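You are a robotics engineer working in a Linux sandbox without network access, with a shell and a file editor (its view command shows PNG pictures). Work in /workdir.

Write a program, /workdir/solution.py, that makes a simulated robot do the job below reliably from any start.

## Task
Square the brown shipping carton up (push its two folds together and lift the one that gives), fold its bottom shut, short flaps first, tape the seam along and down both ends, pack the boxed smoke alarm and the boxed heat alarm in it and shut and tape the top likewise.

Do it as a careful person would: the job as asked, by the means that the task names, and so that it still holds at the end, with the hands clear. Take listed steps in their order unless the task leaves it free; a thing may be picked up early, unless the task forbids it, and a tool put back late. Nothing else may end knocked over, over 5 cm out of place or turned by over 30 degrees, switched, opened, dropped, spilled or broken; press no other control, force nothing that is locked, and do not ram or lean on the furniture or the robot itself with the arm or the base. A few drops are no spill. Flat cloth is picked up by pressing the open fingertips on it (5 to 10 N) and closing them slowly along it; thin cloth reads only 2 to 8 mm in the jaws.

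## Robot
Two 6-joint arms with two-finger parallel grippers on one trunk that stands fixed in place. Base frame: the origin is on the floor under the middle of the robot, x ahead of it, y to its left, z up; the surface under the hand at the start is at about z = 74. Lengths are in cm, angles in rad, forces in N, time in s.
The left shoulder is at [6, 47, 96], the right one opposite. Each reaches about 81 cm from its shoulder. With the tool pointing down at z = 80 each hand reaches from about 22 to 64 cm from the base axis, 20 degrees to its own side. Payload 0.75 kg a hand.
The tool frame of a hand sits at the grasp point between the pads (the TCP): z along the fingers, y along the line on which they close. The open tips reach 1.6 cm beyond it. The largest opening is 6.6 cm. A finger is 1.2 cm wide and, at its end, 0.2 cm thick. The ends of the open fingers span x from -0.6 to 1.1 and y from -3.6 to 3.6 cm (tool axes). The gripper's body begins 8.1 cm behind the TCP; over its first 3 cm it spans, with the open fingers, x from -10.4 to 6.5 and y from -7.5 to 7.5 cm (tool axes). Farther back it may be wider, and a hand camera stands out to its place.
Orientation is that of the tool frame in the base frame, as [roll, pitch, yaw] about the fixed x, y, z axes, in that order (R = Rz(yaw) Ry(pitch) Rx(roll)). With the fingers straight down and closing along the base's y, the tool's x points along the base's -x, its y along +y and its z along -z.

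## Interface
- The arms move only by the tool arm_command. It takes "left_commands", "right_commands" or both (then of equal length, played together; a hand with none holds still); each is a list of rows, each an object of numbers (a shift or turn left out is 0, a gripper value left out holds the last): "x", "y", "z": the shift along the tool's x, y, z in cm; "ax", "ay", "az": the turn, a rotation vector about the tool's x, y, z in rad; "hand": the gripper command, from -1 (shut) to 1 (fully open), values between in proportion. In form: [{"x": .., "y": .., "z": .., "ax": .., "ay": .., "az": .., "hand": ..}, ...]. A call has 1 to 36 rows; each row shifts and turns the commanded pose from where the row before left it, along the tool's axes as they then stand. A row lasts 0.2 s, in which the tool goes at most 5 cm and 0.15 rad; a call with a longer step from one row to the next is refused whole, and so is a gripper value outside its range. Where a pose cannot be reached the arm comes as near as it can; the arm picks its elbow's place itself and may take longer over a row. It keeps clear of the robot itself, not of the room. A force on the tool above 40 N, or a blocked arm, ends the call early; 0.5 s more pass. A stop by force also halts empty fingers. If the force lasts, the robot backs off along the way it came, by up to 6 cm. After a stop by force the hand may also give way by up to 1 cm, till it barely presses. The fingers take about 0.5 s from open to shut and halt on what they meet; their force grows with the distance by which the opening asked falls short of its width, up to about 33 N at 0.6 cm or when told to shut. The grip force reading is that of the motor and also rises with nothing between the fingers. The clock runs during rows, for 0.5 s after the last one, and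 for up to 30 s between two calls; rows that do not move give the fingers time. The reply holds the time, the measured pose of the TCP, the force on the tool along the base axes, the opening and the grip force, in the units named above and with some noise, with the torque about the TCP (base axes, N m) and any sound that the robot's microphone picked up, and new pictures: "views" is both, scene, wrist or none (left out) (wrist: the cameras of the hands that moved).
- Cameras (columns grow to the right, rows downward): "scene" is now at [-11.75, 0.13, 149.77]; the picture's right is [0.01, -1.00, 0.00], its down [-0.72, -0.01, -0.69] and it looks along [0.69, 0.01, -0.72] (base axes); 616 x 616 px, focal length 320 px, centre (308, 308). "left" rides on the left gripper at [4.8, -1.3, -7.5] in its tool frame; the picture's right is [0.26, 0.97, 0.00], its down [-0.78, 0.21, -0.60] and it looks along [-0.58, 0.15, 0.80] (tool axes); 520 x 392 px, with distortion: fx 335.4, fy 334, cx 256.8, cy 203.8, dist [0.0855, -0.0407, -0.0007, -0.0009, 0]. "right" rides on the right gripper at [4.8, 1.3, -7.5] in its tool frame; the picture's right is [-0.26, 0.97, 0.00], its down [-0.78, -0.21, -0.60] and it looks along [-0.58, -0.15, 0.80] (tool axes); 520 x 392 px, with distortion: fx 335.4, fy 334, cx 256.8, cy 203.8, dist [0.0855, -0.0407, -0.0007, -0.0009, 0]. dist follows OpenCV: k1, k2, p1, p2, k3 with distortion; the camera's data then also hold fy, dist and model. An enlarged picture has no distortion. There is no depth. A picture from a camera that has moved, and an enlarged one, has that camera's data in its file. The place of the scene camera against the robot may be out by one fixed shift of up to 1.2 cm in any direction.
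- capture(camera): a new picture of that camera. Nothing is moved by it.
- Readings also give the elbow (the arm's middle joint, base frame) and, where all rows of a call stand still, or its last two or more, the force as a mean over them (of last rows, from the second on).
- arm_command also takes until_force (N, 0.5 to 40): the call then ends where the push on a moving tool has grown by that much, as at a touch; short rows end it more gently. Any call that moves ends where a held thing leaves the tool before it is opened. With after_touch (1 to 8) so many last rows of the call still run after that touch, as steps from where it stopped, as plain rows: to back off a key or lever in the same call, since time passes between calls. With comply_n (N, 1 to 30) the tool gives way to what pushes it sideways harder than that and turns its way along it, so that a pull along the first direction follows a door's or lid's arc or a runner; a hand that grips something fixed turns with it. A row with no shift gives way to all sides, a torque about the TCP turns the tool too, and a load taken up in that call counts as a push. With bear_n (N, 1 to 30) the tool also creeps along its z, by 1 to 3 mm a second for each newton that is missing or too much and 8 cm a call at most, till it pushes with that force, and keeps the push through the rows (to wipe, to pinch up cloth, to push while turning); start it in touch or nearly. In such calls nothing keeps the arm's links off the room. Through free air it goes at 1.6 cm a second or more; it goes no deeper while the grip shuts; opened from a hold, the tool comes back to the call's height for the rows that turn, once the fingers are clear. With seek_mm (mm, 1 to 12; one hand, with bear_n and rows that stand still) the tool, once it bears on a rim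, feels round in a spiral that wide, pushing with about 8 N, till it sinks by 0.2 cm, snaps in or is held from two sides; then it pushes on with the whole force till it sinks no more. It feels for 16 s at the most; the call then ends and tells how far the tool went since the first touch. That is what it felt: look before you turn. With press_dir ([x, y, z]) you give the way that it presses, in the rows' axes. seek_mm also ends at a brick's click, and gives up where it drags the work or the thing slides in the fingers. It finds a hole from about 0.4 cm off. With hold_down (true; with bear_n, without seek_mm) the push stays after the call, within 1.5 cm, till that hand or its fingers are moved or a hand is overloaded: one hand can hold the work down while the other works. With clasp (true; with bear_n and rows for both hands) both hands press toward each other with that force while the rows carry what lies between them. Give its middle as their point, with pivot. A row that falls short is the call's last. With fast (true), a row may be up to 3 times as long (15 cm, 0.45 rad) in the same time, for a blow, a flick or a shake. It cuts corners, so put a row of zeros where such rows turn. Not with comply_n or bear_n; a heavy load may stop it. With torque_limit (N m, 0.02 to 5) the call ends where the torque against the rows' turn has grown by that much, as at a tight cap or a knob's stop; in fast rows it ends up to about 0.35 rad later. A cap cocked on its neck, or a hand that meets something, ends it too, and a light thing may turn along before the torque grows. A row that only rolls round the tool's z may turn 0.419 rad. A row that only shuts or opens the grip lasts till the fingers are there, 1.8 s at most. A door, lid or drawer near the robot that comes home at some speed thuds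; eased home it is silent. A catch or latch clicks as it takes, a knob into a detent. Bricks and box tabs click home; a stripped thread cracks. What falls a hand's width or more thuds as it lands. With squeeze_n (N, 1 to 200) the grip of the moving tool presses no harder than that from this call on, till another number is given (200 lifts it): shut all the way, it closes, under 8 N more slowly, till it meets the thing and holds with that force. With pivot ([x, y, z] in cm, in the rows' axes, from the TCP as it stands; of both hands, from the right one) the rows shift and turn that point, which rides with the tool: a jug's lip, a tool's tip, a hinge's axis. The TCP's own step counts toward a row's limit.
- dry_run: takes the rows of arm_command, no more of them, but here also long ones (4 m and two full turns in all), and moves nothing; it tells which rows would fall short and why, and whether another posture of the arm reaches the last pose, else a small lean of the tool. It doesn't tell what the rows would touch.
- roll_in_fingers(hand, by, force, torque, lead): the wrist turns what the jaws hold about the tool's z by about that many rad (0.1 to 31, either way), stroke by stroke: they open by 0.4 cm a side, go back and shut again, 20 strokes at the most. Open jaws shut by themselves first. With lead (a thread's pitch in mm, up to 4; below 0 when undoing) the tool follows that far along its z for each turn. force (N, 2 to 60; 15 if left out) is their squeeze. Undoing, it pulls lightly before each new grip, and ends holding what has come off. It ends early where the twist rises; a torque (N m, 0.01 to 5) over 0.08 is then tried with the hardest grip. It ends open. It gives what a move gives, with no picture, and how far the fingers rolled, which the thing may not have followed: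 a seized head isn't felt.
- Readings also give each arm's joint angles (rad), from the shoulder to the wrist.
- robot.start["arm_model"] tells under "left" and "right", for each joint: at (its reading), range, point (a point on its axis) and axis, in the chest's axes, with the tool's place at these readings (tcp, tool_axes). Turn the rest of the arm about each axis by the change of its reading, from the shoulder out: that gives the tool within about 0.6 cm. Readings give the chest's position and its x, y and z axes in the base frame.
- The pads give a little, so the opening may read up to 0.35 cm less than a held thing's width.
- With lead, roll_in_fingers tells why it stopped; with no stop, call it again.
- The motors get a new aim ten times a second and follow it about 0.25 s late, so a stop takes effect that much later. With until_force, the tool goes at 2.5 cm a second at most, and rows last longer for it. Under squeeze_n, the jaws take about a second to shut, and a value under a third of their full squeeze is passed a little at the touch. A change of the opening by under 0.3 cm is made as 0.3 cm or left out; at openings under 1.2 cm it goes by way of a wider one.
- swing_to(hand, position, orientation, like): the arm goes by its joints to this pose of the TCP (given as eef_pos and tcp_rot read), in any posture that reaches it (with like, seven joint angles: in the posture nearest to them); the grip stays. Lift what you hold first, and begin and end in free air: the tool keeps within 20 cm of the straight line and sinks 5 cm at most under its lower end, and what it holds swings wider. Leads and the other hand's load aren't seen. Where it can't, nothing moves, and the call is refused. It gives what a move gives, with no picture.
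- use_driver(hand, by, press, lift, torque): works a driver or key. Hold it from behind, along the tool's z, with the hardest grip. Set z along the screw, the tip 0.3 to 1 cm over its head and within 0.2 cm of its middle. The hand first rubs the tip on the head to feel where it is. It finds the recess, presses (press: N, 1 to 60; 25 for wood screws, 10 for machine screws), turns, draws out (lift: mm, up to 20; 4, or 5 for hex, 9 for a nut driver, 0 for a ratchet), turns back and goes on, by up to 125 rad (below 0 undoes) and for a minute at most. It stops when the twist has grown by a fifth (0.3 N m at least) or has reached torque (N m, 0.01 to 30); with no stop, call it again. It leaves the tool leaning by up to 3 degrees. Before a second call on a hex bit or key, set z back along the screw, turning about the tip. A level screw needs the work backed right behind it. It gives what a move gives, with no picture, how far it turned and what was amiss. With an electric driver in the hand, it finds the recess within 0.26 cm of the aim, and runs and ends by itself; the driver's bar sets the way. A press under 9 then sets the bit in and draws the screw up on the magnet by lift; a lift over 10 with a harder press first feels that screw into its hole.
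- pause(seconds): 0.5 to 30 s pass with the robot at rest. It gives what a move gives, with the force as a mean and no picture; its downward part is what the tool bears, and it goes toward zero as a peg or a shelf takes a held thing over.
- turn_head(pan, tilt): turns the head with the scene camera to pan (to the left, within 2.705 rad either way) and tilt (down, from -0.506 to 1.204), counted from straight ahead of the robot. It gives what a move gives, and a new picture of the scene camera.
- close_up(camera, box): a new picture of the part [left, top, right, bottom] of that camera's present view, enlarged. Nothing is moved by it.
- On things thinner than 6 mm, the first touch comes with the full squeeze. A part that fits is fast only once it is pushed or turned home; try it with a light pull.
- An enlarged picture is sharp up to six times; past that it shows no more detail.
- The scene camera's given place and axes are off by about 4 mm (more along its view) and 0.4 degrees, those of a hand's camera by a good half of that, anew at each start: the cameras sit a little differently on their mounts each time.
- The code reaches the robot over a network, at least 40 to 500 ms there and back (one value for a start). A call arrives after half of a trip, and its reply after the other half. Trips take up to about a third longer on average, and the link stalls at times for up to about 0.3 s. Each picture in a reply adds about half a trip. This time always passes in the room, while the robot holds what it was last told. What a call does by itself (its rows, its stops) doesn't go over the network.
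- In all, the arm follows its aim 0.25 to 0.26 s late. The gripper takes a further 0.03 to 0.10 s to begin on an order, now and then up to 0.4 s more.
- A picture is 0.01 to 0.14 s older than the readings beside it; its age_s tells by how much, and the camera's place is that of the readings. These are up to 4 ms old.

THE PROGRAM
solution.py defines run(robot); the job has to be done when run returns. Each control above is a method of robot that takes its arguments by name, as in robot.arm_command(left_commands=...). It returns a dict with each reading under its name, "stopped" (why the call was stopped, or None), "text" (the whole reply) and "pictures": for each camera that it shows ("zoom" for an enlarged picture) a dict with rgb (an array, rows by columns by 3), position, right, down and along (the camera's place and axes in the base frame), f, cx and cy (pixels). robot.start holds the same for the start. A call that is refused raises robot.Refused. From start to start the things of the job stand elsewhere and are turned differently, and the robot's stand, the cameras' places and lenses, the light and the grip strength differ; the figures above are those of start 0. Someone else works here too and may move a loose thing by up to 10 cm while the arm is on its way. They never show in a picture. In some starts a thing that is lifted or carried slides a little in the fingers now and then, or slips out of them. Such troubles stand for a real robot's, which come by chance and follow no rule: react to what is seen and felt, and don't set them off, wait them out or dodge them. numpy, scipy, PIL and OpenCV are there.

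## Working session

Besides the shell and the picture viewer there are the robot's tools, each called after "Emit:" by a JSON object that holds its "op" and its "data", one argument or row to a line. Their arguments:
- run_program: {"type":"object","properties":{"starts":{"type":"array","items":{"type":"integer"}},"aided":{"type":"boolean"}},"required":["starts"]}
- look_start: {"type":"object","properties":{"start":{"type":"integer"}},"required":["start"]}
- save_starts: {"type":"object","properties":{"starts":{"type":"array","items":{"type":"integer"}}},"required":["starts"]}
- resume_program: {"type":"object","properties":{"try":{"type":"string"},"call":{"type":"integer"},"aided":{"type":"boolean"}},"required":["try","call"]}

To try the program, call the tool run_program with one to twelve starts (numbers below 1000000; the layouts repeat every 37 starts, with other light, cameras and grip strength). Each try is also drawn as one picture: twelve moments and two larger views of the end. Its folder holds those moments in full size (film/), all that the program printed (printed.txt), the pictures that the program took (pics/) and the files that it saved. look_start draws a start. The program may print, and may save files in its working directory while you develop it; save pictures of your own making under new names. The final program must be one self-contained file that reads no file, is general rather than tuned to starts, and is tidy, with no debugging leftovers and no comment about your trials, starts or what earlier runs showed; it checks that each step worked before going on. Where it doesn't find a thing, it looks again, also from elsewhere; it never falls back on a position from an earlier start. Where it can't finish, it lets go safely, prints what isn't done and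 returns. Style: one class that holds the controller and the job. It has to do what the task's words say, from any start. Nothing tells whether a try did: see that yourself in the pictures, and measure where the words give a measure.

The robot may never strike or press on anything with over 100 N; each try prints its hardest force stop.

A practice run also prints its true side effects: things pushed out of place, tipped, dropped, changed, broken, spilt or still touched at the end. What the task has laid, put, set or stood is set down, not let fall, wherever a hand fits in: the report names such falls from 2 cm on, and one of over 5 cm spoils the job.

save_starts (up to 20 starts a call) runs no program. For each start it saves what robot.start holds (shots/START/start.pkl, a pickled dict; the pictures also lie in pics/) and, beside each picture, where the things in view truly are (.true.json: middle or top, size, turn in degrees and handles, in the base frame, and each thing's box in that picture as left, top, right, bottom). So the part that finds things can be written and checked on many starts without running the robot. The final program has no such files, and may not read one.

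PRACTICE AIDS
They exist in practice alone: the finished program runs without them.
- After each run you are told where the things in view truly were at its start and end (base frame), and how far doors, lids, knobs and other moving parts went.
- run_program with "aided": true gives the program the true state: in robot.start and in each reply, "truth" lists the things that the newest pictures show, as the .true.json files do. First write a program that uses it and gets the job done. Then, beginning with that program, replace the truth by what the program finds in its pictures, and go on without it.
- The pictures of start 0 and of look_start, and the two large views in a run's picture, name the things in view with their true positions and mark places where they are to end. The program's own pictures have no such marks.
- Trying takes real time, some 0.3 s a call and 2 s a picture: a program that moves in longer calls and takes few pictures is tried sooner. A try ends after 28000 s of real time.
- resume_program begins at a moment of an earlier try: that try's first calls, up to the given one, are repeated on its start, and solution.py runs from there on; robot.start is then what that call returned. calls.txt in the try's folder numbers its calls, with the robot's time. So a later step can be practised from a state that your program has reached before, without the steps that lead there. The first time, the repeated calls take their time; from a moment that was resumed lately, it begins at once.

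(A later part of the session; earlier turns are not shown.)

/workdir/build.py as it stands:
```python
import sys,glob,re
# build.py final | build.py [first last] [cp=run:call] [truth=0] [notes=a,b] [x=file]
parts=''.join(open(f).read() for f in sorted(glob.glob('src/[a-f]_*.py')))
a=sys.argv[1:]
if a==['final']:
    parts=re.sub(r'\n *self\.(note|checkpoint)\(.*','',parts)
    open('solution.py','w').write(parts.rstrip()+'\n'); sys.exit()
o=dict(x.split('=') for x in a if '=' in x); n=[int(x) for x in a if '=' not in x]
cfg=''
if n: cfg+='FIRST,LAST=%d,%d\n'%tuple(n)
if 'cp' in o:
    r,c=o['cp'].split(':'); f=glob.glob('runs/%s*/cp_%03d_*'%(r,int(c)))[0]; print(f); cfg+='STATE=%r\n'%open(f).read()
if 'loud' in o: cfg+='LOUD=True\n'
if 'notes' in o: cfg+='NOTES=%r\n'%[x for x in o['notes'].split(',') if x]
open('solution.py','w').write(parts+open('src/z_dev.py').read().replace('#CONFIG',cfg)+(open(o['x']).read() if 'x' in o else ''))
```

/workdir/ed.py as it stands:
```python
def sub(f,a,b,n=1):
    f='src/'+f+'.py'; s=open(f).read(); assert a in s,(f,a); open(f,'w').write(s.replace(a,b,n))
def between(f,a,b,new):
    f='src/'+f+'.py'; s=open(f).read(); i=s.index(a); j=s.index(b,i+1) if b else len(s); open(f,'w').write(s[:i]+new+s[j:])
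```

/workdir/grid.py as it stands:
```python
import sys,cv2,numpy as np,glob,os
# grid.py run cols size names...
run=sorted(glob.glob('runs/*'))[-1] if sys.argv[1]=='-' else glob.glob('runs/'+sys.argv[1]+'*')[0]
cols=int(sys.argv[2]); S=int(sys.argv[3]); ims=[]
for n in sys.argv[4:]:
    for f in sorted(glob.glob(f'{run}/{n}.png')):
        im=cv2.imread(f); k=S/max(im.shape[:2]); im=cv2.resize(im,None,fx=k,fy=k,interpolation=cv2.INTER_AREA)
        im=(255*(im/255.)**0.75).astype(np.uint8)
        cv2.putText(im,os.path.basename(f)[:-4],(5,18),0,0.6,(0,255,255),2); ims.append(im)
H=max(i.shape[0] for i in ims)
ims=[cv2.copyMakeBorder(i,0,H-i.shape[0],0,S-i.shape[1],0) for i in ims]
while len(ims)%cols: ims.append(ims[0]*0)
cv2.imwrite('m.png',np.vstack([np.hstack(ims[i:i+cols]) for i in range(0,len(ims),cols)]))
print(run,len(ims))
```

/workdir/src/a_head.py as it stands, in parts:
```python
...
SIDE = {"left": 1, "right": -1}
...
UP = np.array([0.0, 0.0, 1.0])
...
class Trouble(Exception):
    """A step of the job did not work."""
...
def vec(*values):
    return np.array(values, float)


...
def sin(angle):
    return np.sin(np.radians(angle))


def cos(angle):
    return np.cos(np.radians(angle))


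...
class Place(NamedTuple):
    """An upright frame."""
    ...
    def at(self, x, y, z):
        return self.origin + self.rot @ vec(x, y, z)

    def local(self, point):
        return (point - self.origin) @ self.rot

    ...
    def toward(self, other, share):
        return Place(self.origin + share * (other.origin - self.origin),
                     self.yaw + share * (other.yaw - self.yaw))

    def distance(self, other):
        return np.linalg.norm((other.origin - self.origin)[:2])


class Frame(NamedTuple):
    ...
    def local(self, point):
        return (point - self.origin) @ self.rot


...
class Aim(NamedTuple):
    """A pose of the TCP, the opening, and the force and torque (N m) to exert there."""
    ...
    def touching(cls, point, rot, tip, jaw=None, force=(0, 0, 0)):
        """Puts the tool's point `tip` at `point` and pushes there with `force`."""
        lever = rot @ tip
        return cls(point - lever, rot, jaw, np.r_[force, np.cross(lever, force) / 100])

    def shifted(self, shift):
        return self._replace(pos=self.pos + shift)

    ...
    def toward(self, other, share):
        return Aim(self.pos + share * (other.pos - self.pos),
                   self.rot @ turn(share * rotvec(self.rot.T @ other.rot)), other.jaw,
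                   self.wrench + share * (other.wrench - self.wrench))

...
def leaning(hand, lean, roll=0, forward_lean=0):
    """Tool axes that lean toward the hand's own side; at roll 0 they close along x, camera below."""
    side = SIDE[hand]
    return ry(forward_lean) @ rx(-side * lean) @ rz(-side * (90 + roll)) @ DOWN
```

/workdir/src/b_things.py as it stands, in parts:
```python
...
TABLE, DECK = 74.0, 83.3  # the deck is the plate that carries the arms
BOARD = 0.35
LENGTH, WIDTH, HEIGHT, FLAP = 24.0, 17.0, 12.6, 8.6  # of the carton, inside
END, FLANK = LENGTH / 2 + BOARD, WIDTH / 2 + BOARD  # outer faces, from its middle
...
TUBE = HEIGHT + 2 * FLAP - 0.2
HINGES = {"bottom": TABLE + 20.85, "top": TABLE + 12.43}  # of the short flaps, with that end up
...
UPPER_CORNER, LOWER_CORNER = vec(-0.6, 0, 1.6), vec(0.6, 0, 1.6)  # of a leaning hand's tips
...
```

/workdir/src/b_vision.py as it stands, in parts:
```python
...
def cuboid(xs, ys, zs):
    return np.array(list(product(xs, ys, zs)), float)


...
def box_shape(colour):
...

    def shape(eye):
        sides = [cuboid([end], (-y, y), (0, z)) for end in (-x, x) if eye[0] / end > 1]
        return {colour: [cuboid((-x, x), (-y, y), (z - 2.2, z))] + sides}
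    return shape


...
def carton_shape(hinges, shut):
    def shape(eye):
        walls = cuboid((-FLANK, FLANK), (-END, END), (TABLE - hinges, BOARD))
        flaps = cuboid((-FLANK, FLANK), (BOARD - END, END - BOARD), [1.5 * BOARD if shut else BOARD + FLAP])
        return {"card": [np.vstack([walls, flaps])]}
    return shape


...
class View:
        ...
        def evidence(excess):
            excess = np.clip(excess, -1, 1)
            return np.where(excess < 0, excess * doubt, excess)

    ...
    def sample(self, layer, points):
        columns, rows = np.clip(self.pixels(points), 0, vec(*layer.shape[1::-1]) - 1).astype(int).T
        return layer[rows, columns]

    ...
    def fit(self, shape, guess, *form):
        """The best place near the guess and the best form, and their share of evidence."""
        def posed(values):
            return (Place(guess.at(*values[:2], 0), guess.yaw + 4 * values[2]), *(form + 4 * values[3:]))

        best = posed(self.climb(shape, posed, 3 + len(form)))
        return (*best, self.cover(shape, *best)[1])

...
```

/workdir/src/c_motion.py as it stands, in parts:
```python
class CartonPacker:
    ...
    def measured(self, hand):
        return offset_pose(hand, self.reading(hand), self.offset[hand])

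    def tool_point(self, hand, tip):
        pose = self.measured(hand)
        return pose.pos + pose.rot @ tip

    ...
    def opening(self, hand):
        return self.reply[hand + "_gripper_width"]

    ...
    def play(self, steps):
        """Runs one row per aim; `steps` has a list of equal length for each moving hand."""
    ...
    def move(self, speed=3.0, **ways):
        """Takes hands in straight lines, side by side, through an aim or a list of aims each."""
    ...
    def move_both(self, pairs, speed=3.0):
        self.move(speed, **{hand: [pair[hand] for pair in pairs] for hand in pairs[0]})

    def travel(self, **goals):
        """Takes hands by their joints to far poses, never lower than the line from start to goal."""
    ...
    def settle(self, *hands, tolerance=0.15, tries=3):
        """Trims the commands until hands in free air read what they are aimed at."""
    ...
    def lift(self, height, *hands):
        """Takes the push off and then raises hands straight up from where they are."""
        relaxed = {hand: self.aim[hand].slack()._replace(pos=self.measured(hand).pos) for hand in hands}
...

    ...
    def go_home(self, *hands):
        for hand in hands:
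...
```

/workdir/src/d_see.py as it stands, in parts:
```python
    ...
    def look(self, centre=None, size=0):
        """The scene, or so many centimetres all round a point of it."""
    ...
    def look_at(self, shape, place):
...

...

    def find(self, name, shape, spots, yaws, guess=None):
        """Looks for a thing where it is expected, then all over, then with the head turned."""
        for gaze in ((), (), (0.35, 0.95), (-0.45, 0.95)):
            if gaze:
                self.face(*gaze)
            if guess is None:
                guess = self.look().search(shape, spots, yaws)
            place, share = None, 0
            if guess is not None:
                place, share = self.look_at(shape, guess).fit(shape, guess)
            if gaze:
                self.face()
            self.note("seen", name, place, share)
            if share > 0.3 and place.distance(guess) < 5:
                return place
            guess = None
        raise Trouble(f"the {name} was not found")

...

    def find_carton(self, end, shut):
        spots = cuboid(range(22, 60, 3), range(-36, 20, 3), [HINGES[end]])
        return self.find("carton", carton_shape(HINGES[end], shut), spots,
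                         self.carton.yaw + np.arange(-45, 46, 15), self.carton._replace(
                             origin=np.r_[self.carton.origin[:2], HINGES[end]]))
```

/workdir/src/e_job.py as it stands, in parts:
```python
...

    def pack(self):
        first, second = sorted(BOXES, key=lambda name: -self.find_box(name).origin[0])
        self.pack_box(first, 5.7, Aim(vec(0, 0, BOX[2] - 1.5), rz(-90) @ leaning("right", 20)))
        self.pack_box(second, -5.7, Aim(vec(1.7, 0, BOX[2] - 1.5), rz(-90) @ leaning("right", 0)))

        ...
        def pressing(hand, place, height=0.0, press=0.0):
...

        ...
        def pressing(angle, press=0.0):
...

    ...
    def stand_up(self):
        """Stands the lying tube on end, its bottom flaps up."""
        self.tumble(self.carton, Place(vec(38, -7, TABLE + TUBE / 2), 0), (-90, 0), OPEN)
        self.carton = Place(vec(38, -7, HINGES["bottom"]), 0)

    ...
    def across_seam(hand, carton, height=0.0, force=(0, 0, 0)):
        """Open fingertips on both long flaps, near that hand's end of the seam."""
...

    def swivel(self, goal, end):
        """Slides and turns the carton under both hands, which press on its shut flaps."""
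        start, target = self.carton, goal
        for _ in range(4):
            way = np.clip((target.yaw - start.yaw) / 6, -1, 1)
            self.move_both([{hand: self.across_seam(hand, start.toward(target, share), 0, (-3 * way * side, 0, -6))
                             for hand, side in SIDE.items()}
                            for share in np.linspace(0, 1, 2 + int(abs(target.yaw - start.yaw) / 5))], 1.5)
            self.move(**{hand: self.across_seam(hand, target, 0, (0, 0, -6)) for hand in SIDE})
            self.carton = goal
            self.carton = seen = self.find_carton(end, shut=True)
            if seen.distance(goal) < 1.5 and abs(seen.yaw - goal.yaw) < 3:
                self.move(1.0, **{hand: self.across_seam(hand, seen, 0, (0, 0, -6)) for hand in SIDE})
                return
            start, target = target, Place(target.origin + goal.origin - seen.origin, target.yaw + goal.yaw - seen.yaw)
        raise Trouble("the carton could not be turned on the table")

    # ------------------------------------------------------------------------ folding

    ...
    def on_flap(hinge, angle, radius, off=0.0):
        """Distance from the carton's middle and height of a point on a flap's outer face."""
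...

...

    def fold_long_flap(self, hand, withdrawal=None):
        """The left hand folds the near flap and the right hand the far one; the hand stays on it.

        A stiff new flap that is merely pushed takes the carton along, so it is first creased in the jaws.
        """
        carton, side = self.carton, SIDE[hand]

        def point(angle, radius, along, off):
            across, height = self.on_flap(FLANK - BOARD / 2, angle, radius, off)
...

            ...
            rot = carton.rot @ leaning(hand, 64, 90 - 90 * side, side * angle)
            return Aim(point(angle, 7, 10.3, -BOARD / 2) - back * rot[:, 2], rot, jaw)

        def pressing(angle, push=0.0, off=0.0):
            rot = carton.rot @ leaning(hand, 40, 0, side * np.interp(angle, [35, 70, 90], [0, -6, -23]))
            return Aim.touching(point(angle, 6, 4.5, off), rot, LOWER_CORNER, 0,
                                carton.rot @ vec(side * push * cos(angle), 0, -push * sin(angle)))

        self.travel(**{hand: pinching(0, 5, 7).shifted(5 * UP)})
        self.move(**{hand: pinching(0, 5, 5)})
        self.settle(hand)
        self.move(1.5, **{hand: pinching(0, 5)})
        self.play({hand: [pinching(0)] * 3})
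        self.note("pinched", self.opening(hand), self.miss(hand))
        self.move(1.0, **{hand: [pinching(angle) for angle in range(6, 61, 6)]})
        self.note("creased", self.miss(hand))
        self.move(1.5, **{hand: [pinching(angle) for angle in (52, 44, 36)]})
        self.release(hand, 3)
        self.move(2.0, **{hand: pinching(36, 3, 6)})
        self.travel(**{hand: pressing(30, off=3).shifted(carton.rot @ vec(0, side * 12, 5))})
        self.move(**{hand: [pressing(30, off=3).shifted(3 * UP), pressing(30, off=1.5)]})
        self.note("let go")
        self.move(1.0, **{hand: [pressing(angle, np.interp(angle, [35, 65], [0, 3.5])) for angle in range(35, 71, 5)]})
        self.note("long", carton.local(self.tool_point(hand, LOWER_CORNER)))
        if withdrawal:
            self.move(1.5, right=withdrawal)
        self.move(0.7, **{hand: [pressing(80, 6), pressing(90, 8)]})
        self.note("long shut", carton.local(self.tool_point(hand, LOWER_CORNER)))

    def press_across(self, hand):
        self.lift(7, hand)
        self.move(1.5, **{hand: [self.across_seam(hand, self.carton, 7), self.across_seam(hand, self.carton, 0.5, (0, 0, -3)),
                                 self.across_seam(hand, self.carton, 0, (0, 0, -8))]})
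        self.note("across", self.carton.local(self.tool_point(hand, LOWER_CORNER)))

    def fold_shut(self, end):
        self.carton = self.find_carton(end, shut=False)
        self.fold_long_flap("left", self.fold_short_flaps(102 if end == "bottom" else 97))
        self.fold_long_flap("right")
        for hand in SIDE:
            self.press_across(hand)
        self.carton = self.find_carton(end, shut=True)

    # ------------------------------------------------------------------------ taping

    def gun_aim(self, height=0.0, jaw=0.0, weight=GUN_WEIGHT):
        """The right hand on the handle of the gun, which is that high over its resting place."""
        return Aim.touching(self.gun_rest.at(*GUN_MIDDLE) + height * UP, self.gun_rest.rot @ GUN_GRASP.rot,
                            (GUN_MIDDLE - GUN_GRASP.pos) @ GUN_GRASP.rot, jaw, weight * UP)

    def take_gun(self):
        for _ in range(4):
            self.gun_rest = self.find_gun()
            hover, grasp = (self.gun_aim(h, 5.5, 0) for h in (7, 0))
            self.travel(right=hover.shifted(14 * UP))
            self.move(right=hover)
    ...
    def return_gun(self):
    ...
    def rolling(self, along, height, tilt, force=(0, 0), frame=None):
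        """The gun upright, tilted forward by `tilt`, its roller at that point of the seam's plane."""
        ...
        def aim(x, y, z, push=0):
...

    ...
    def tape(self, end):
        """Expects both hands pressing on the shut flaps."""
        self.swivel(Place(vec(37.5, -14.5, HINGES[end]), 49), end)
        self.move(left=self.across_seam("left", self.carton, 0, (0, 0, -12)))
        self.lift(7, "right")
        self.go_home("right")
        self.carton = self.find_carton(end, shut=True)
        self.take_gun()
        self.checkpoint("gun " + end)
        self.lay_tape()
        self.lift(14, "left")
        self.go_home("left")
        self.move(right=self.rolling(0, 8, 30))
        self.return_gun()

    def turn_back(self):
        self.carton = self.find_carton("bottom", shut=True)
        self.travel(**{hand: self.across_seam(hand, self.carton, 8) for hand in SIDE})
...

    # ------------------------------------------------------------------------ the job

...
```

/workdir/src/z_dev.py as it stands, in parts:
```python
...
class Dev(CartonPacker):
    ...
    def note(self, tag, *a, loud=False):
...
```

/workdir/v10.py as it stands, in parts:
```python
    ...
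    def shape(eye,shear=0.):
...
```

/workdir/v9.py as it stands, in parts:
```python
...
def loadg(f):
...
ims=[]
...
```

```bash
cd /workdir; cat > /tmp/p.py <<'EOF'
from ed import *
between('e_job','    def swivel','    # ------------------------------------------------------------------------ folding','''    def press_across(self, hand):
        """Sets a hand down afresh on both long flaps, while the other one keeps them shut."""
        self.lift(7, hand)
        self.move(1.5, **{hand: [self.across_seam(hand, self.carton, 7), self.across_seam(hand, self.carton, 0.5, (0, 0, -3)),
                                 self.across_seam(hand, self.carton, 0, (0, 0, -8))]})
        self.note("across", self.carton.local(self.tool_point(hand, LOWER_CORNER)))

    def swivel(self, goal, end):
        """Slides and turns the carton under both hands; they turn a little farther, as they slip on it."""
        for _ in range(4):
            start, way = self.carton, np.sign(goal.yaw - self.carton.yaw)
            beyond = goal._replace(yaw=goal.yaw + 0.15 * (goal.yaw - start.yaw) + way)
            self.move_both([{hand: self.across_seam(hand, start.toward(beyond, share), 0, (-2 * way * side, 0, -9))
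                             for hand, side in SIDE.items()}
                            for share in np.linspace(0, 1, 2 + int(abs(beyond.yaw - start.yaw) / 5))], 1.5)
            self.move(**{hand: self.measured(hand)._replace(wrench=self.across_seam(hand, goal, 0, -8 * UP).wrench)
                         for hand in SIDE})
            self.carton = goal
            self.carton = self.find_carton(end, shut=True)
            for hand in SIDE:
                self.press_across(hand)
            if self.carton.distance(goal) < 1.5 and abs(self.carton.yaw - goal.yaw) < 4:
                return
        raise Trouble("the carton could not be turned on the table")

''')
between('e_job','    def press_across(self, hand):\n        self.lift','    def fold_shut','')
sub('e_job','self.lift(14, "left")\n        self.go_home("left")\n        self.move(right=self.rolling(0, 8, 30))','self.lift(5, "left")\n        self.go_home("left")\n        self.move(right=self.rolling(0, 8, 30))')
sub('b_vision','''    def shape(eye):
        walls = cuboid((-FLANK, FLANK), (-END, END), (TABLE - hinges, BOARD))
        flaps = cuboid((-FLANK, FLANK), (BOARD - END, END - BOARD), [1.5 * BOARD if shut else BOARD + FLAP])
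        return {"card": [np.vstack([walls, flaps])]}
''','''    def shape(eye, shear=0.0):
        walls = cuboid((-FLANK, FLANK), (-END, END), (TABLE - hinges, BOARD))
        flaps = cuboid((-FLANK, FLANK), (BOARD - END, END - BOARD), [1.5 * BOARD if shut else BOARD + FLAP])
        return {"card": [np.vstack([walls, flaps]) @ np.array([[1, sin(shear), 0], [0, 1, 0], [0, 0, 1]])]}
''')
sub('d_see','def find(self, name, shape, spots, yaws, guess=None):','def find(self, name, shape, spots, yaws, guess=None, form=()):')
sub('d_see','place, share = self.look_at(shape, guess).fit(shape, guess)','place, *_, share = self.look_at(shape, guess).fit(shape, guess, *form)')
between('d_see','    def find_carton',None,'''    def find_carton(self, end, shut):
        spots = cuboid(range(22, 60, 3), range(-36, 20, 3), [HINGES[end]])
        guess = self.carton._replace(origin=np.r_[self.carton.origin[:2], HINGES[end]])
        return self.find("carton", carton_shape(HINGES[end], shut), spots, guess.yaw + np.arange(-45, 46, 15), guess, [0.0])
''')
sub('e_job','''        self.return_gun()

    def turn_back''','''        self.return_gun()
        self.note("taped")

    def turn_back''')
EOF
python3 /tmp/p.py; python3 build.py 5 10 cp=076_start5:200 notes=aloft,over,on,far,taped
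```

```text
runs/076_start5/cp_200_5_taping_the_bottom.b64
```

Emit:
{"op": "resume_program", "data": {
  "try": "076_start5",
  "call": 200,
  "aided": true
}}

```text
start 5: the program ran to its end; ended at 730 s after 155 calls; force stops 0; side effects: shipper left top is still touched; shipper right top is still touched; picture: runs/081_start5/film.png
truly, at the start (base frame, cm): brown shipping carton middle [34.3, -24.0, 74.2], turned -62.0 degrees; boxed smoke alarm middle [30.8, 4.6, 79.2], turned 70.0 degrees; brown shipping carton inside top [29.3, -26.7, 82.8], turned -62.0 degrees; boxed heat alarm middle [48.6, 4.4, 79.2], turned 162.0 degrees; brown shipping carton back wall middle [42.3, -39.0, 75.2], turned to 178.0 degrees (shut 90.0, open 0.0); brown shipping carton back bottom flap middle [32.9, -44.0, 75.2], turned to 0.0 degrees (shut 90.0, open 0.0); brown shipping carton back top flap middle [51.7, -34.1, 75.2], turned to -0.0 degrees (shut 90.0, open 0.0); brown shipping carton left top flap middle [41.7, -16.1, 74.9], turned to 0.0 degrees (shut 90.0, open 0.0); red tape gun middle [42.4, -63.8, 76.9], turned 5.0 degrees; brown shipping carton left wall middle [32.7, -20.9, 74.9], turned to 2.0 degrees (shut 90.0, open 0.0); brown shipping carton front bottom flap middle [24.9, -29.0, 74.2], turned to 0.0 degrees (shut 90.0, open 0.0); brown shipping carton front top flap middle [43.7, -19.0, 74.2], turned to 0.0 degrees (shut 90.0, open 0.0); brown shipping carton left bottom flap middle [23.6, -25.7, 74.9], turned to 0.0 degrees (shut 90.0, open 0.0); carton leaflet middle [72.3, -32.0, 87.3], turned -100.0 degrees
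truly, at the end (base frame, cm): brown shipping carton middle [48.6, -5.1, 80.5], turned -89.0 degrees; boxed smoke alarm middle [40.3, -10.9, 79.9], turned -89.0 degrees; boxed heat alarm middle [40.0, 0.5, 79.9], turned -86.0 degrees; brown shipping carton right top flap middle [40.3, -17.6, 90.7], turned to 1.4 degrees (shut 90.0, open 0.0); brown shipping carton left top flap middle [39.7, 6.5, 90.7], turned to 1.8 degrees (shut 90.0, open 0.0); brown shipping carton front top flap middle [48.7, -5.1, 91.1], turned to -1.2 degrees (shut 90.0, open 0.0); brown shipping carton left wall middle [39.7, 6.7, 80.5], turned to 88.6 degrees (shut 90.0, open 0.0); brown shipping carton right wall middle [40.3, -17.7, 80.5], turned to 88.6 degrees (shut 90.0, open 0.0); brown shipping carton left bottom flap middle [39.9, 2.3, 74.5], turned to 89.8 degrees (shut 90.0, open 0.0); brown shipping carton back top flap middle [31.8, -5.9, 91.1], turned to 6.5 degrees (shut 90.0, open 0.0); brown shipping carton right bottom flap middle [40.1, -13.4, 74.5], turned to 89.8 degrees (shut 90.0, open 0.0); brown shipping carton front bottom flap middle [44.3, -5.2, 74.2], turned to 90.0 degrees (shut 90.0, open 0.0); brown shipping carton back wall middle [31.3, -5.9, 80.5], turned to 91.4 degrees (shut 90.0, open 0.0); brown shipping carton back bottom flap middle [35.6, -5.8, 74.2], turned to 90.0 degrees (shut 90.0, open 0.0); carton leaflet middle [72.3, -32.0, 87.3], turned -100.0 degrees
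truly, parts that move: brown shipping carton back wall turns from 90 (shut) to 0 (open) degrees: 178 at the start, 91.2 to 178 on the way, 91.4 at the end; brown shipping carton back bottom flap turns from 90 (shut) to 0 (open) degrees: 0 at the start, 0 to 90.3 on the way, 90 at the end; brown shipping carton back top flap turns from 90 (shut) to 0 (open) degrees: -0 at the start, -0 to 6.7 on the way, 6.5 at the end; brown shipping carton left top flap turns from 90 (shut) to 0 (open) degrees: 0 at the start, 0 to 1.8 on the way, 1.8 at the end; brown shipping carton left wall turns from 90 (shut) to 0 (open) degrees: 2 at the start, 2 to 88.8 on the way, 88.6 at the end; brown shipping carton front bottom flap turns from 90 (shut) to 0 (open) degrees: 0 at the start, 0 to 90.3 on the way, 90 at the end; brown shipping carton front top flap turns from 90 (shut) to 0 (open) degrees: 0 at the start, -1.8 to 3.1 on the way, -1.2 at the end; brown shipping carton left bottom flap turns from 90 (shut) to 0 (open) degrees: 0 at the start, 0 to 90 on the way, 89.8 at the end
  TEXT 354 stopped in row 15 (right hand): the arm was blocked (hand on something outside); the commanded pose is now the measured one
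FAILED Stopped('stopped in row 15 (right hand): the arm was blocked (hand on something outside); the commanded pose is now the measured one') ['<lambda>:1298', 'fold_shut:1134', 'fold_short_flaps:1079', 'move_both:527', 'move:524', 'play:493', 'after_stop:504']
355 failed  | (40.0 -5.5 80.5|2) wall 89 B 90 90 90 90 T 2 1 -1 6
```

```bash
cd /workdir; cut -c1-150 runs/081_start5/log.txt | grep -v 'across\|still\|pinched\|creased\|let go'
```

```text
== 200 t=401 5 taping the bottom
204 seen carton (37.5 -14.3 94.8|48) 0.62  ERR -0.23 0.53 0.6 | (37.7 -14.8 88.7|47) wall 89 B 90 90 90 90 T 0 - 1 -
212 seen carton (37.6 -14.4 94.8|47) 0.69  ERR 0.00 0.47 0.4 | (37.6 -14.9 88.7|47) wall 89 B 90 90 90 90 T 0 - 2 -
214 seen tape gun (42.7 -63.2 74.0|7) 0.93  ERR 0.26 0.63 1.7
== 224 t=448 gun bottom
227 gun held [-4.6  -1.69  2.99] [  0.   -10.14  -0.  ] 0.52  
233 roll [-13.4  -5.5  -5. ] [0.09 0.08 0.11] rip 
234 roll [-13.3  -1.5  -5. ] [-0.05  0.02 -0.03] rip 
235 roll [-13.3   0.   -5. ] [-0.15 -0.03 -0.09] rip 
236 roll [-13.3   0.5  -5. ] [0.11 0.23 0.2 ] rip 
237 roll [-13.3   1.   -5. ] [0.26 0.98 0.5 ]  
238 roll [-13.3   1.5  -5. ] [0.64 4.4  0.51]  
239 roll [-10.3   1.6  -5. ] [-0.08 -0.2  -0.2 ]  
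240 roll [-2.9  1.4 -5. ] [-0.23 -0.02 -0.05] rip, rip 
241 on top  | (37.6 -14.9 88.7|47) wall 89 B 90 90 90 90 T 0 - 1 - gun x -0.5 tilt 89
246 roll [ 9.1  1.3 35. ] [-0.1  -0.05  0.51] rip, rip, rip, rip 
247 roll [10.9  1.9 50. ] [-0.18  0.47  0.15] rip 
248 roll [11.9  2.  55. ] [-0.3   1.29 -1.14]  
249 far edge  | (37.4 -15.1 88.8|47) wall 89 B 90 90 90 90 T 0 - 1 - gun x -1.1 tilt 91
250 roll [12.2 -0.5 60. ] [0.07 0.36 0.15] rip 
251 roll [12.6 -5.  60. ] [ 0.2  -0.05  0.67] rip 
252 roll [12.6 -5.  48. ] [ 0.24 -0.21  0.57] snap 
253 roll [15.6  6.  30. ] [ 0.06 -0.24  0.62]  
266 taped  | (36.1 -16.6 88.9|47) wall 89 B 90 90 90 90 T - - 2 -
== 266 t=550 6 turning the carton back
267 seen carton (36.4 -16.1 94.8|48) 0.95  ERR 0.27 0.43 0.8 | (36.1 -16.6 88.9|47) wall 89 B 90 90 90 90 T - - 2 -
272 seen carton (37.1 -6.9 94.8|-4) 0.83  ERR -0.61 0.61 0.5 | (37.7 -7.5 88.7|-4) wall 89 B 90 90 90 90 T -0 0 -1 -
== 278 t=580 7 turning the carton over
279 seen carton (37.4 -7.0 94.8|-4) 0.96  ERR -0.30 0.52 0.4 | (37.7 -7.5 88.9|-4) wall 89 B 90 90 90 90 T - 0 - -
290 aloft  | (38.1 -5.4 90.8|-1) wall 89 B 90 90 90 90 T -0 0 -1 7
== 294 t=629 8 packing the alarms
296 seen smoke alarm (-2.1 0.3 83.3|89) 0.89  ERR -0.01 0.14 0.1
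298 seen heat alarm (9.0 0.1 83.3|90) 0.86  ERR -0.02 0.21 0.1
299 seen carton (38.1 -4.8 86.4|-1) 0.91  ERR -0.06 0.53 0.7 | (38.1 -5.3 80.5|-2) wall - B - - - - T -0 0 -1 7
301 seen heat alarm (9.0 0.1 83.3|90) 0.86  ERR -0.02 0.21 0.2
315 over [38.33  0.95 95.64]  | (38.1 -5.4 80.5|-2) wall 89 B 90 90 90 90 T -0 0 -1 7
325 seen carton (38.1 -4.7 86.4|-1) 0.82  ERR -0.01 0.54 0.7 | (38.1 -5.2 80.5|-2) wall - B - - - - T -0 0 -1 7
327 seen smoke alarm (-2.1 0.3 83.3|89) 0.89  ERR -0.01 0.14 0.0
340 over [37.98 -8.65 95.51]  | (38.1 -5.3 80.5|-2) wall 89 B 90 90 90 90 T -0 0 -1 7
== 347 t=717 9 folding the top shut
348 seen carton (38.1 -4.7 86.4|-1) 0.85  ERR -0.04 0.53 0.6 | (38.1 -5.2 80.5|-2) wall - B - - - - T -0 0 -1 6
  TEXT 354 stopped in row 15 (right hand): the arm was blocked (hand on something outside); the commanded pose is now the measured one
FAILED Stopped('stopped in row 15 (right hand): the arm was blocked (hand on something outside); the commanded pose is now the measured one') ['<lambd
355 failed  | (40.0 -5.5 80.5|2) wall 89 B 90 90 90 90 T 2 1 -1 6
```

```bash
cd /workdir; python3 grid.py 081 4 480 'g266*' 'g279*' 'g348*' 'g355*'
```

```text
runs/081_start5 4
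```

View /workdir/m.png

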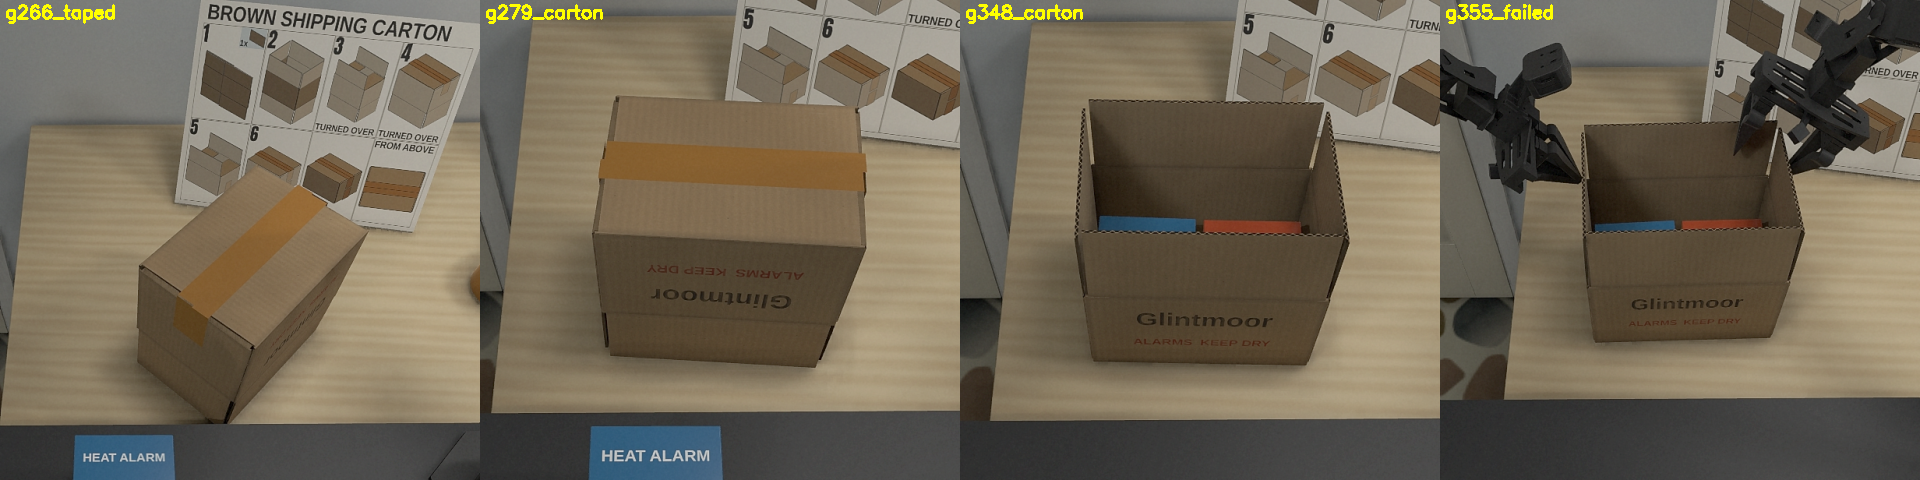

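```bash
cd /workdir; python3 - <<'EOF'
import cv2,numpy as np
a=cv2.imread('runs/081_start5/g266_taped.png')
c=cv2.resize(a[0:310,215:616],None,fx=2.4,fy=2.4,interpolation=cv2.INTER_CUBIC)
d=cv2.resize(a[300:560,160:360],None,fx=2.86,fy=2.86,interpolation=cv2.INTER_CUBIC)
cv2.imwrite('m.png',(255*(np.hstack([c,d[:744]])/255.)**.7).astype(np.uint8))
EOF
```

```text
(no output)
```

View /workdir/m.png

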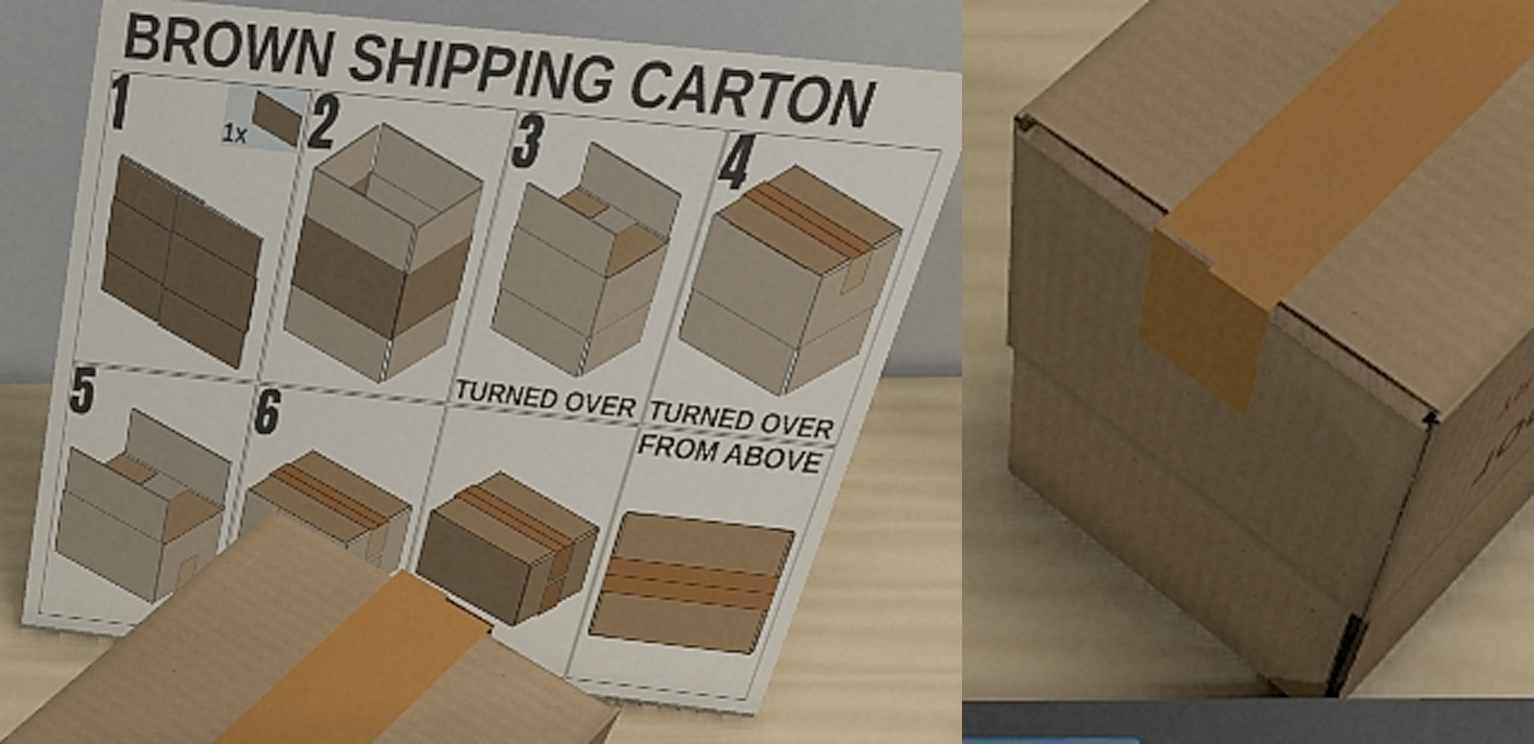

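```bash
cd /workdir; cat > v12.py <<'EOF'
exec(open('v9.py').read().split("ims=[]")[0])
v,T,j=loadg('081*/g267_carton'); p=Place(np.array(j['place'][:3]),j['place'][3])
zs=np.arange(1,-8,-.5)
print(zs); print(v.sample(v.evidence['tape'],np.array([p.at(0,END,z) for z in zs])).round(1))
xs=np.arange(-4,4.1,.5)
for y in(-10,0,10): print(v.sample(v.evidence['tape'],np.array([p.at(x,y,.55) for x in xs])).round(1))
print(v.sample(v.tint,np.array([p.at(0,0,.55),p.at(5,0,.55),p.at(0,END,-3),p.at(5,END,-3)])))
EOF
python3 v12.py
```

```text
[ 1.   0.5  0.  -0.5 -1.  -1.5 -2.  -2.5 -3.  -3.5 -4.  -4.5 -5.  -5.5 -6.  -6.5 -7.  -7.5]
[ 1.   0.2  1.   1.   1.   1.   1.   1.   1.   1.   1.   1.   1.   1.  -1.  -1.  -1.  -1. ]
[-1.  -1.  -1.   0.6  1.   1.   1.   1.   1.   1.   1.   1.   1.  -1.  -1.  -1.  -1. ]
[-1.  -1.  -1.  -0.4  1.   1.   1.   1.   1.   1.   1.   1.   1.  -1.  -1.  -1.  -1. ]
[-1. -1. -1.  1.  1.  1.  1.  1.  1.  1.  1.  1.  1. -1. -1. -1. -1.]
[[-0.26  0.29  0.48]
 [-0.31  0.1   0.07]
 [-0.76  0.27  0.53]
 [-0.91  0.09  0.11]]
```

```bash
cd /workdir; cat > /tmp/p.py <<'EOF'
from ed import *
between('e_job','    def swivel','    # ------------------------------------------------------------------------ folding','''    def press_shut(self, end):
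        self.carton = self.find_carton(end, shut=True)
        self.travel(**{hand: self.across_seam(hand, self.carton, 9) for hand in SIDE})
        self.move(1.5, **{hand: [self.across_seam(hand, self.carton, 0.5, -3 * UP), self.across_seam(hand, self.carton, 0, -7 * UP)]
                          for hand in SIDE})

    def swivel(self, goal, end):
        """Turns the carton under both hands, which go a little farther as they slip on it.

        It slides along its seam as far as can be: the flaps that it stands on give way across it.
        """
        for _ in range(4):
            start, way = self.carton, np.sign(goal.yaw - self.carton.yaw)
            if start.distance(goal) < 2 and abs(start.yaw - goal.yaw) < 4:
                return
            beyond = goal._replace(yaw=goal.yaw + 0.18 * (goal.yaw - start.yaw) + way)
            corner = goal._replace(yaw=start.yaw) if abs(start.yaw) < abs(goal.yaw) else start._replace(yaw=beyond.yaw)
            self.move_both([{hand: self.across_seam(hand, a.toward(b, share), 0, (-2 * np.sign(b.yaw - a.yaw) * side, 0, -7))
                             for hand, side in SIDE.items()} for a, b in ((start, corner), (corner, beyond))
                            for share in np.linspace(0, 1, 2 + int(abs(b.yaw - a.yaw) / 5))], 1.5)
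            self.move(**{hand: self.measured(hand)._replace(wrench=self.across_seam(hand, goal, 0, -7 * UP).wrench)
                         for hand in SIDE})
            self.carton = goal
            self.carton = self.find_carton(end, shut=True)
            for hand in SIDE:
                self.press_across(hand)
        raise Trouble("the carton could not be turned on the table")

''')
between('e_job','    def fold_long_flap','        def pressing(angle, push','''    def on_long_flap(self, hand, angle, radius, along, off):
        """A point on the near flap for the left hand, or on the far one for the right, toward the hand's end."""
        across, height = self.on_flap(FLANK - BOARD / 2, angle, radius, off)
        return self.carton.at(-SIDE[hand] * across, SIDE[hand] * along, BOARD + height)

    def pinching(self, hand, angle, jaw=0.0, back=0.0):
        rot = self.carton.rot @ leaning(hand, 64, 90 - 90 * SIDE[hand], SIDE[hand] * angle)
        return Aim(self.on_long_flap(hand, angle, 7, 10.3, -BOARD / 2) - back * rot[:, 2], rot, jaw)

    def crease(self, hands, start, farthest, rest):
        """Takes long flaps by a corner at one angle, bends them to another and lets go at a third."""
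        def at(*args):
            return {hand: self.pinching(hand, *args) for hand in hands}

        self.travel(**{hand: aim.shifted(5 * UP) for hand, aim in at(start, 6, 7).items()})
        self.move(**at(start, 6, 5))
        self.settle(*hands)
        self.move(1.5, **at(start, 6))
        self.play({hand: [aim] * 3 for hand, aim in at(start).items()})
        self.note("pinched", [self.opening(hand) for hand in hands])
        if not all(0.12 < self.opening(hand) < 0.6 for hand in hands):
            raise Trouble("a long flap was missed")
        self.move_both([at(angle) for angle in np.r_[np.linspace(start, farthest, 10), np.linspace(farthest, rest, 4)]], 1.2)
        self.play({hand: [aim] * 3 for hand, aim in at(rest, 3).items()})
        self.move(2.0, **at(rest, 3, 6))

    def spread_long_flaps(self, end):
        """Bends them outward, so that they stand in the way of neither a box nor the short flaps."""
        self.carton = self.find_carton(end, shut=False)
        self.crease(SIDE, 0, -28, -11)
        self.lift(8, *SIDE)
        self.go_home(*SIDE)
        self.note("spread")

    def fold_long_flap(self, hand, withdrawal=None):
        """Folds the hand's flap and leaves the hand on it, leaning away from the other one.

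        A stiff new flap that is merely pushed takes the carton along, so it is first creased in the jaws.
        """
        carton, side = self.carton, SIDE[hand]

''')
sub('e_job','Aim.touching(point(angle, 6, 4.5, off), rot','Aim.touching(self.on_long_flap(hand, angle, 6, 4.5, off), rot')
between('e_job','        self.travel(**{hand: pinching(0, 5, 7)','        self.travel(**{hand: pressing(30','''        self.crease([hand], -5, 60, 34)
''')
sub('e_job','''    def pack(self):
''','''    def pack(self):
        self.spread_long_flaps("top")
''')
between('e_job','    def turn_back','    # ------------------------------------------------------------------------ the job','''    def is_taped(self, end):
        """Whether tape shows all along the seam and down the end wall that faces the camera."""
        self.carton = self.find_carton(end, shut=True)
        view = self.look(self.carton.origin, 18)
        strip = [(y, 1.5 * BOARD) for y in range(-11, 12)] + [(END, z) for z in (-1.5, -3, -4.5)]
        seen = [view.sample(view.evidence["tape"], np.array([self.carton.at(x, y, z) for x in (-1, 0, 1)])).mean()
                for y, z in strip]
        self.note("taped", np.round(seen, 1).min())
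        return min(seen) > 0

    def turn_back(self):
        self.press_shut("bottom")
        self.swivel(Place(vec(38, -10, HINGES["bottom"]), 0), "bottom")
        self.lift(12, *SIDE)
        self.go_home(*SIDE)

''')
sub('e_job','''        self.note("taped")
''','''        if not self.is_taped(end):
            raise Trouble("the tape has a gap")
''')
sub('e_job','Place(vec(38, -7, TABLE + TUBE / 2), 0)','Place(vec(38, -9, TABLE + TUBE / 2), 0)')
sub('e_job','Place(vec(38, -7, HINGES["bottom"]), 0)','Place(vec(38, -9, HINGES["bottom"]), 0)')
sub('b_vision','''    def shape(eye, shear=0.0):
        walls = cuboid((-FLANK, FLANK), (-END, END), (TABLE - hinges, BOARD))
        flaps = cuboid((-FLANK, FLANK), (BOARD - END, END - BOARD), [1.5 * BOARD if shut else BOARD + FLAP])
''','''    def shape(eye, shear=0.0, spread=0.0):
        rim = FLANK + FLAP * sin(spread)
        walls = cuboid((-FLANK, FLANK), (-END, END), (TABLE - hinges, BOARD))
        flaps = cuboid((-rim, rim), (BOARD - END, END - BOARD), [1.5 * BOARD if shut else BOARD + FLAP * cos(spread)])
''')
sub('d_see','guess, [0.0])','guess,\n                         [0.0] if shut else [0.0, 4.0])')
EOF
python3 /tmp/p.py; python3 build.py 5 10 cp=076_start5:200 notes=aloft,over,on,far,spread,wedge,long
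```

```text
runs/076_start5/cp_200_5_taping_the_bottom.b64
```

Emit:
{"op": "resume_program", "data": {
  "try": "076_start5",
  "call": 200,
  "aided": true
}}

```text
start 5: the program ran to its end; ended at 460 s after 30 calls; force stops 0; side effects: shipper back bottom is still touched; shipper front bottom is still touched; sh smoke is still touched; sh heat is still touched; picture: runs/082_start5/film.png
truly, at the start (base frame, cm): brown shipping carton middle [34.3, -24.0, 74.2], turned -62.0 degrees; boxed smoke alarm middle [30.8, 4.6, 79.2], turned 70.0 degrees; brown shipping carton inside top [29.3, -26.7, 82.8], turned -62.0 degrees; boxed heat alarm middle [48.6, 4.4, 79.2], turned 162.0 degrees; brown shipping carton back wall middle [42.3, -39.0, 75.2], turned to 178.0 degrees (shut 90.0, open 0.0); brown shipping carton back bottom flap middle [32.9, -44.0, 75.2], turned to 0.0 degrees (shut 90.0, open 0.0); brown shipping carton back top flap middle [51.7, -34.1, 75.2], turned to -0.0 degrees (shut 90.0, open 0.0); brown shipping carton left top flap middle [41.7, -16.1, 74.9], turned to 0.0 degrees (shut 90.0, open 0.0); red tape gun middle [42.4, -63.8, 76.9], turned 5.0 degrees; brown shipping carton left wall middle [32.7, -20.9, 74.9], turned to 2.0 degrees (shut 90.0, open 0.0); brown shipping carton front bottom flap middle [24.9, -29.0, 74.2], turned to 0.0 degrees (shut 90.0, open 0.0); brown shipping carton front top flap middle [43.7, -19.0, 74.2], turned to 0.0 degrees (shut 90.0, open 0.0); brown shipping carton left bottom flap middle [23.6, -25.7, 74.9], turned to 0.0 degrees (shut 90.0, open 0.0); carton leaflet middle [72.3, -32.0, 87.3], turned -100.0 degrees
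truly, at the end (base frame, cm): brown shipping carton middle [31.3, -20.5, 88.9], turned -49.0 degrees; boxed smoke alarm middle [-2.1, 0.3, 88.5], turned -91.0 degrees; brown shipping carton inside top [37.9, -14.8, 94.6], turned -49.0 degrees; boxed heat alarm middle [8.9, -0.1, 88.5], turned -90.0 degrees; brown shipping carton left bottom flap middle [32.8, -9.0, 94.8], turned to 90.0 degrees (shut 90.0, open 0.0); brown shipping carton right bottom flap middle [43.2, -20.9, 94.8], turned to 90.0 degrees (shut 90.0, open 0.0); brown shipping carton right wall middle [45.9, -24.2, 88.9], turned to 88.8 degrees (shut 90.0, open 0.0); brown shipping carton left wall middle [30.1, -5.7, 88.9], turned to 88.8 degrees (shut 90.0, open 0.0); brown shipping carton back bottom flap middle [41.4, -12.2, 95.2], turned to 90.3 degrees (shut 90.0, open 0.0); brown shipping carton front bottom flap middle [34.6, -17.6, 95.2], turned to 90.3 degrees (shut 90.0, open 0.0); brown shipping carton back wall middle [44.7, -9.4, 88.9], turned to 91.2 degrees (shut 90.0, open 0.0); brown shipping carton left top flap middle [30.1, -5.7, 78.6], turned to 0.0 degrees (shut 90.0, open 0.0); brown shipping carton front top flap middle [31.4, -20.4, 78.3], turned to 1.9 degrees (shut 90.0, open 0.0); carton leaflet middle [72.3, -32.0, 87.3], turned -100.0 degrees
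truly, parts that move: brown shipping carton back wall turns from 90 (shut) to 0 (open) degrees: 178 at the start, 91.1 to 178 on the way, 91.2 at the end; brown shipping carton back bottom flap turns from 90 (shut) to 0 (open) degrees: 0 at the start, 0 to 90.3 on the way, 90.3 at the end; brown shipping carton back top flap turns from 90 (shut) to 0 (open) degrees: -0 at the start, -0 to -0 on the way, -0 at the end; brown shipping carton left top flap turns from 90 (shut) to 0 (open) degrees: 0 at the start, 0 to 0 on the way, 0 at the end; brown shipping carton left wall turns from 90 (shut) to 0 (open) degrees: 2 at the start, 2 to 88.9 on the way, 88.8 at the end; brown shipping carton front bottom flap turns from 90 (shut) to 0 (open) degrees: 0 at the start, 0 to 90.3 on the way, 90.3 at the end; brown shipping carton front top flap turns from 90 (shut) to 0 (open) degrees: 0 at the start, -0.6 to 2.7 on the way, 1.9 at the end; brown shipping carton left bottom flap turns from 90 (shut) to 0 (open) degrees: 0 at the start, 0 to 90 on the way, 90 at the end
FAILED Trouble('the carton could not be turned on the table') ['<lambda>:1332', 'tape:1287', 'swivel:1057']
230 failed  | (38.0 -14.9 88.9|41) wall 89 B 90 90 90 90 T 0 - 2 -
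```

```bash
cd /workdir; cut -c1-150 runs/082_start5/log.txt | grep -v 'across\|still\|creased\|let go\|alarm'
```

```text
== 200 t=401 5 taping the bottom
204 seen carton (38.4 -13.9 94.8|41) 0.59  ERR 0.24 0.45 0.8 | (38.2 -14.4 88.9|41) wall 89 B 90 90 90 90 T 0 - 1 -
211 seen carton (38.5 -14.1 94.8|41) 0.68  ERR 0.31 0.53 0.1 | (38.1 -14.6 88.9|41) wall 89 B 90 90 90 90 T 0 - 2 -
218 seen carton (38.4 -14.1 94.8|41) 0.69  ERR 0.32 0.52 0.4 | (38.0 -14.6 88.9|41) wall 89 B 90 90 90 90 T 0 - 2 -
225 seen carton (38.3 -14.3 94.8|41) 0.68  ERR 0.42 0.50 0.4 | (37.8 -14.8 88.9|41) wall 89 B 90 90 90 90 T 0 - 2 -
FAILED Trouble('the carton could not be turned on the table') ['<lambda>:1332', 'tape:1287', 'swivel:1057']
230 failed  | (38.0 -14.9 88.9|41) wall 89 B 90 90 90 90 T 0 - 2 -
```

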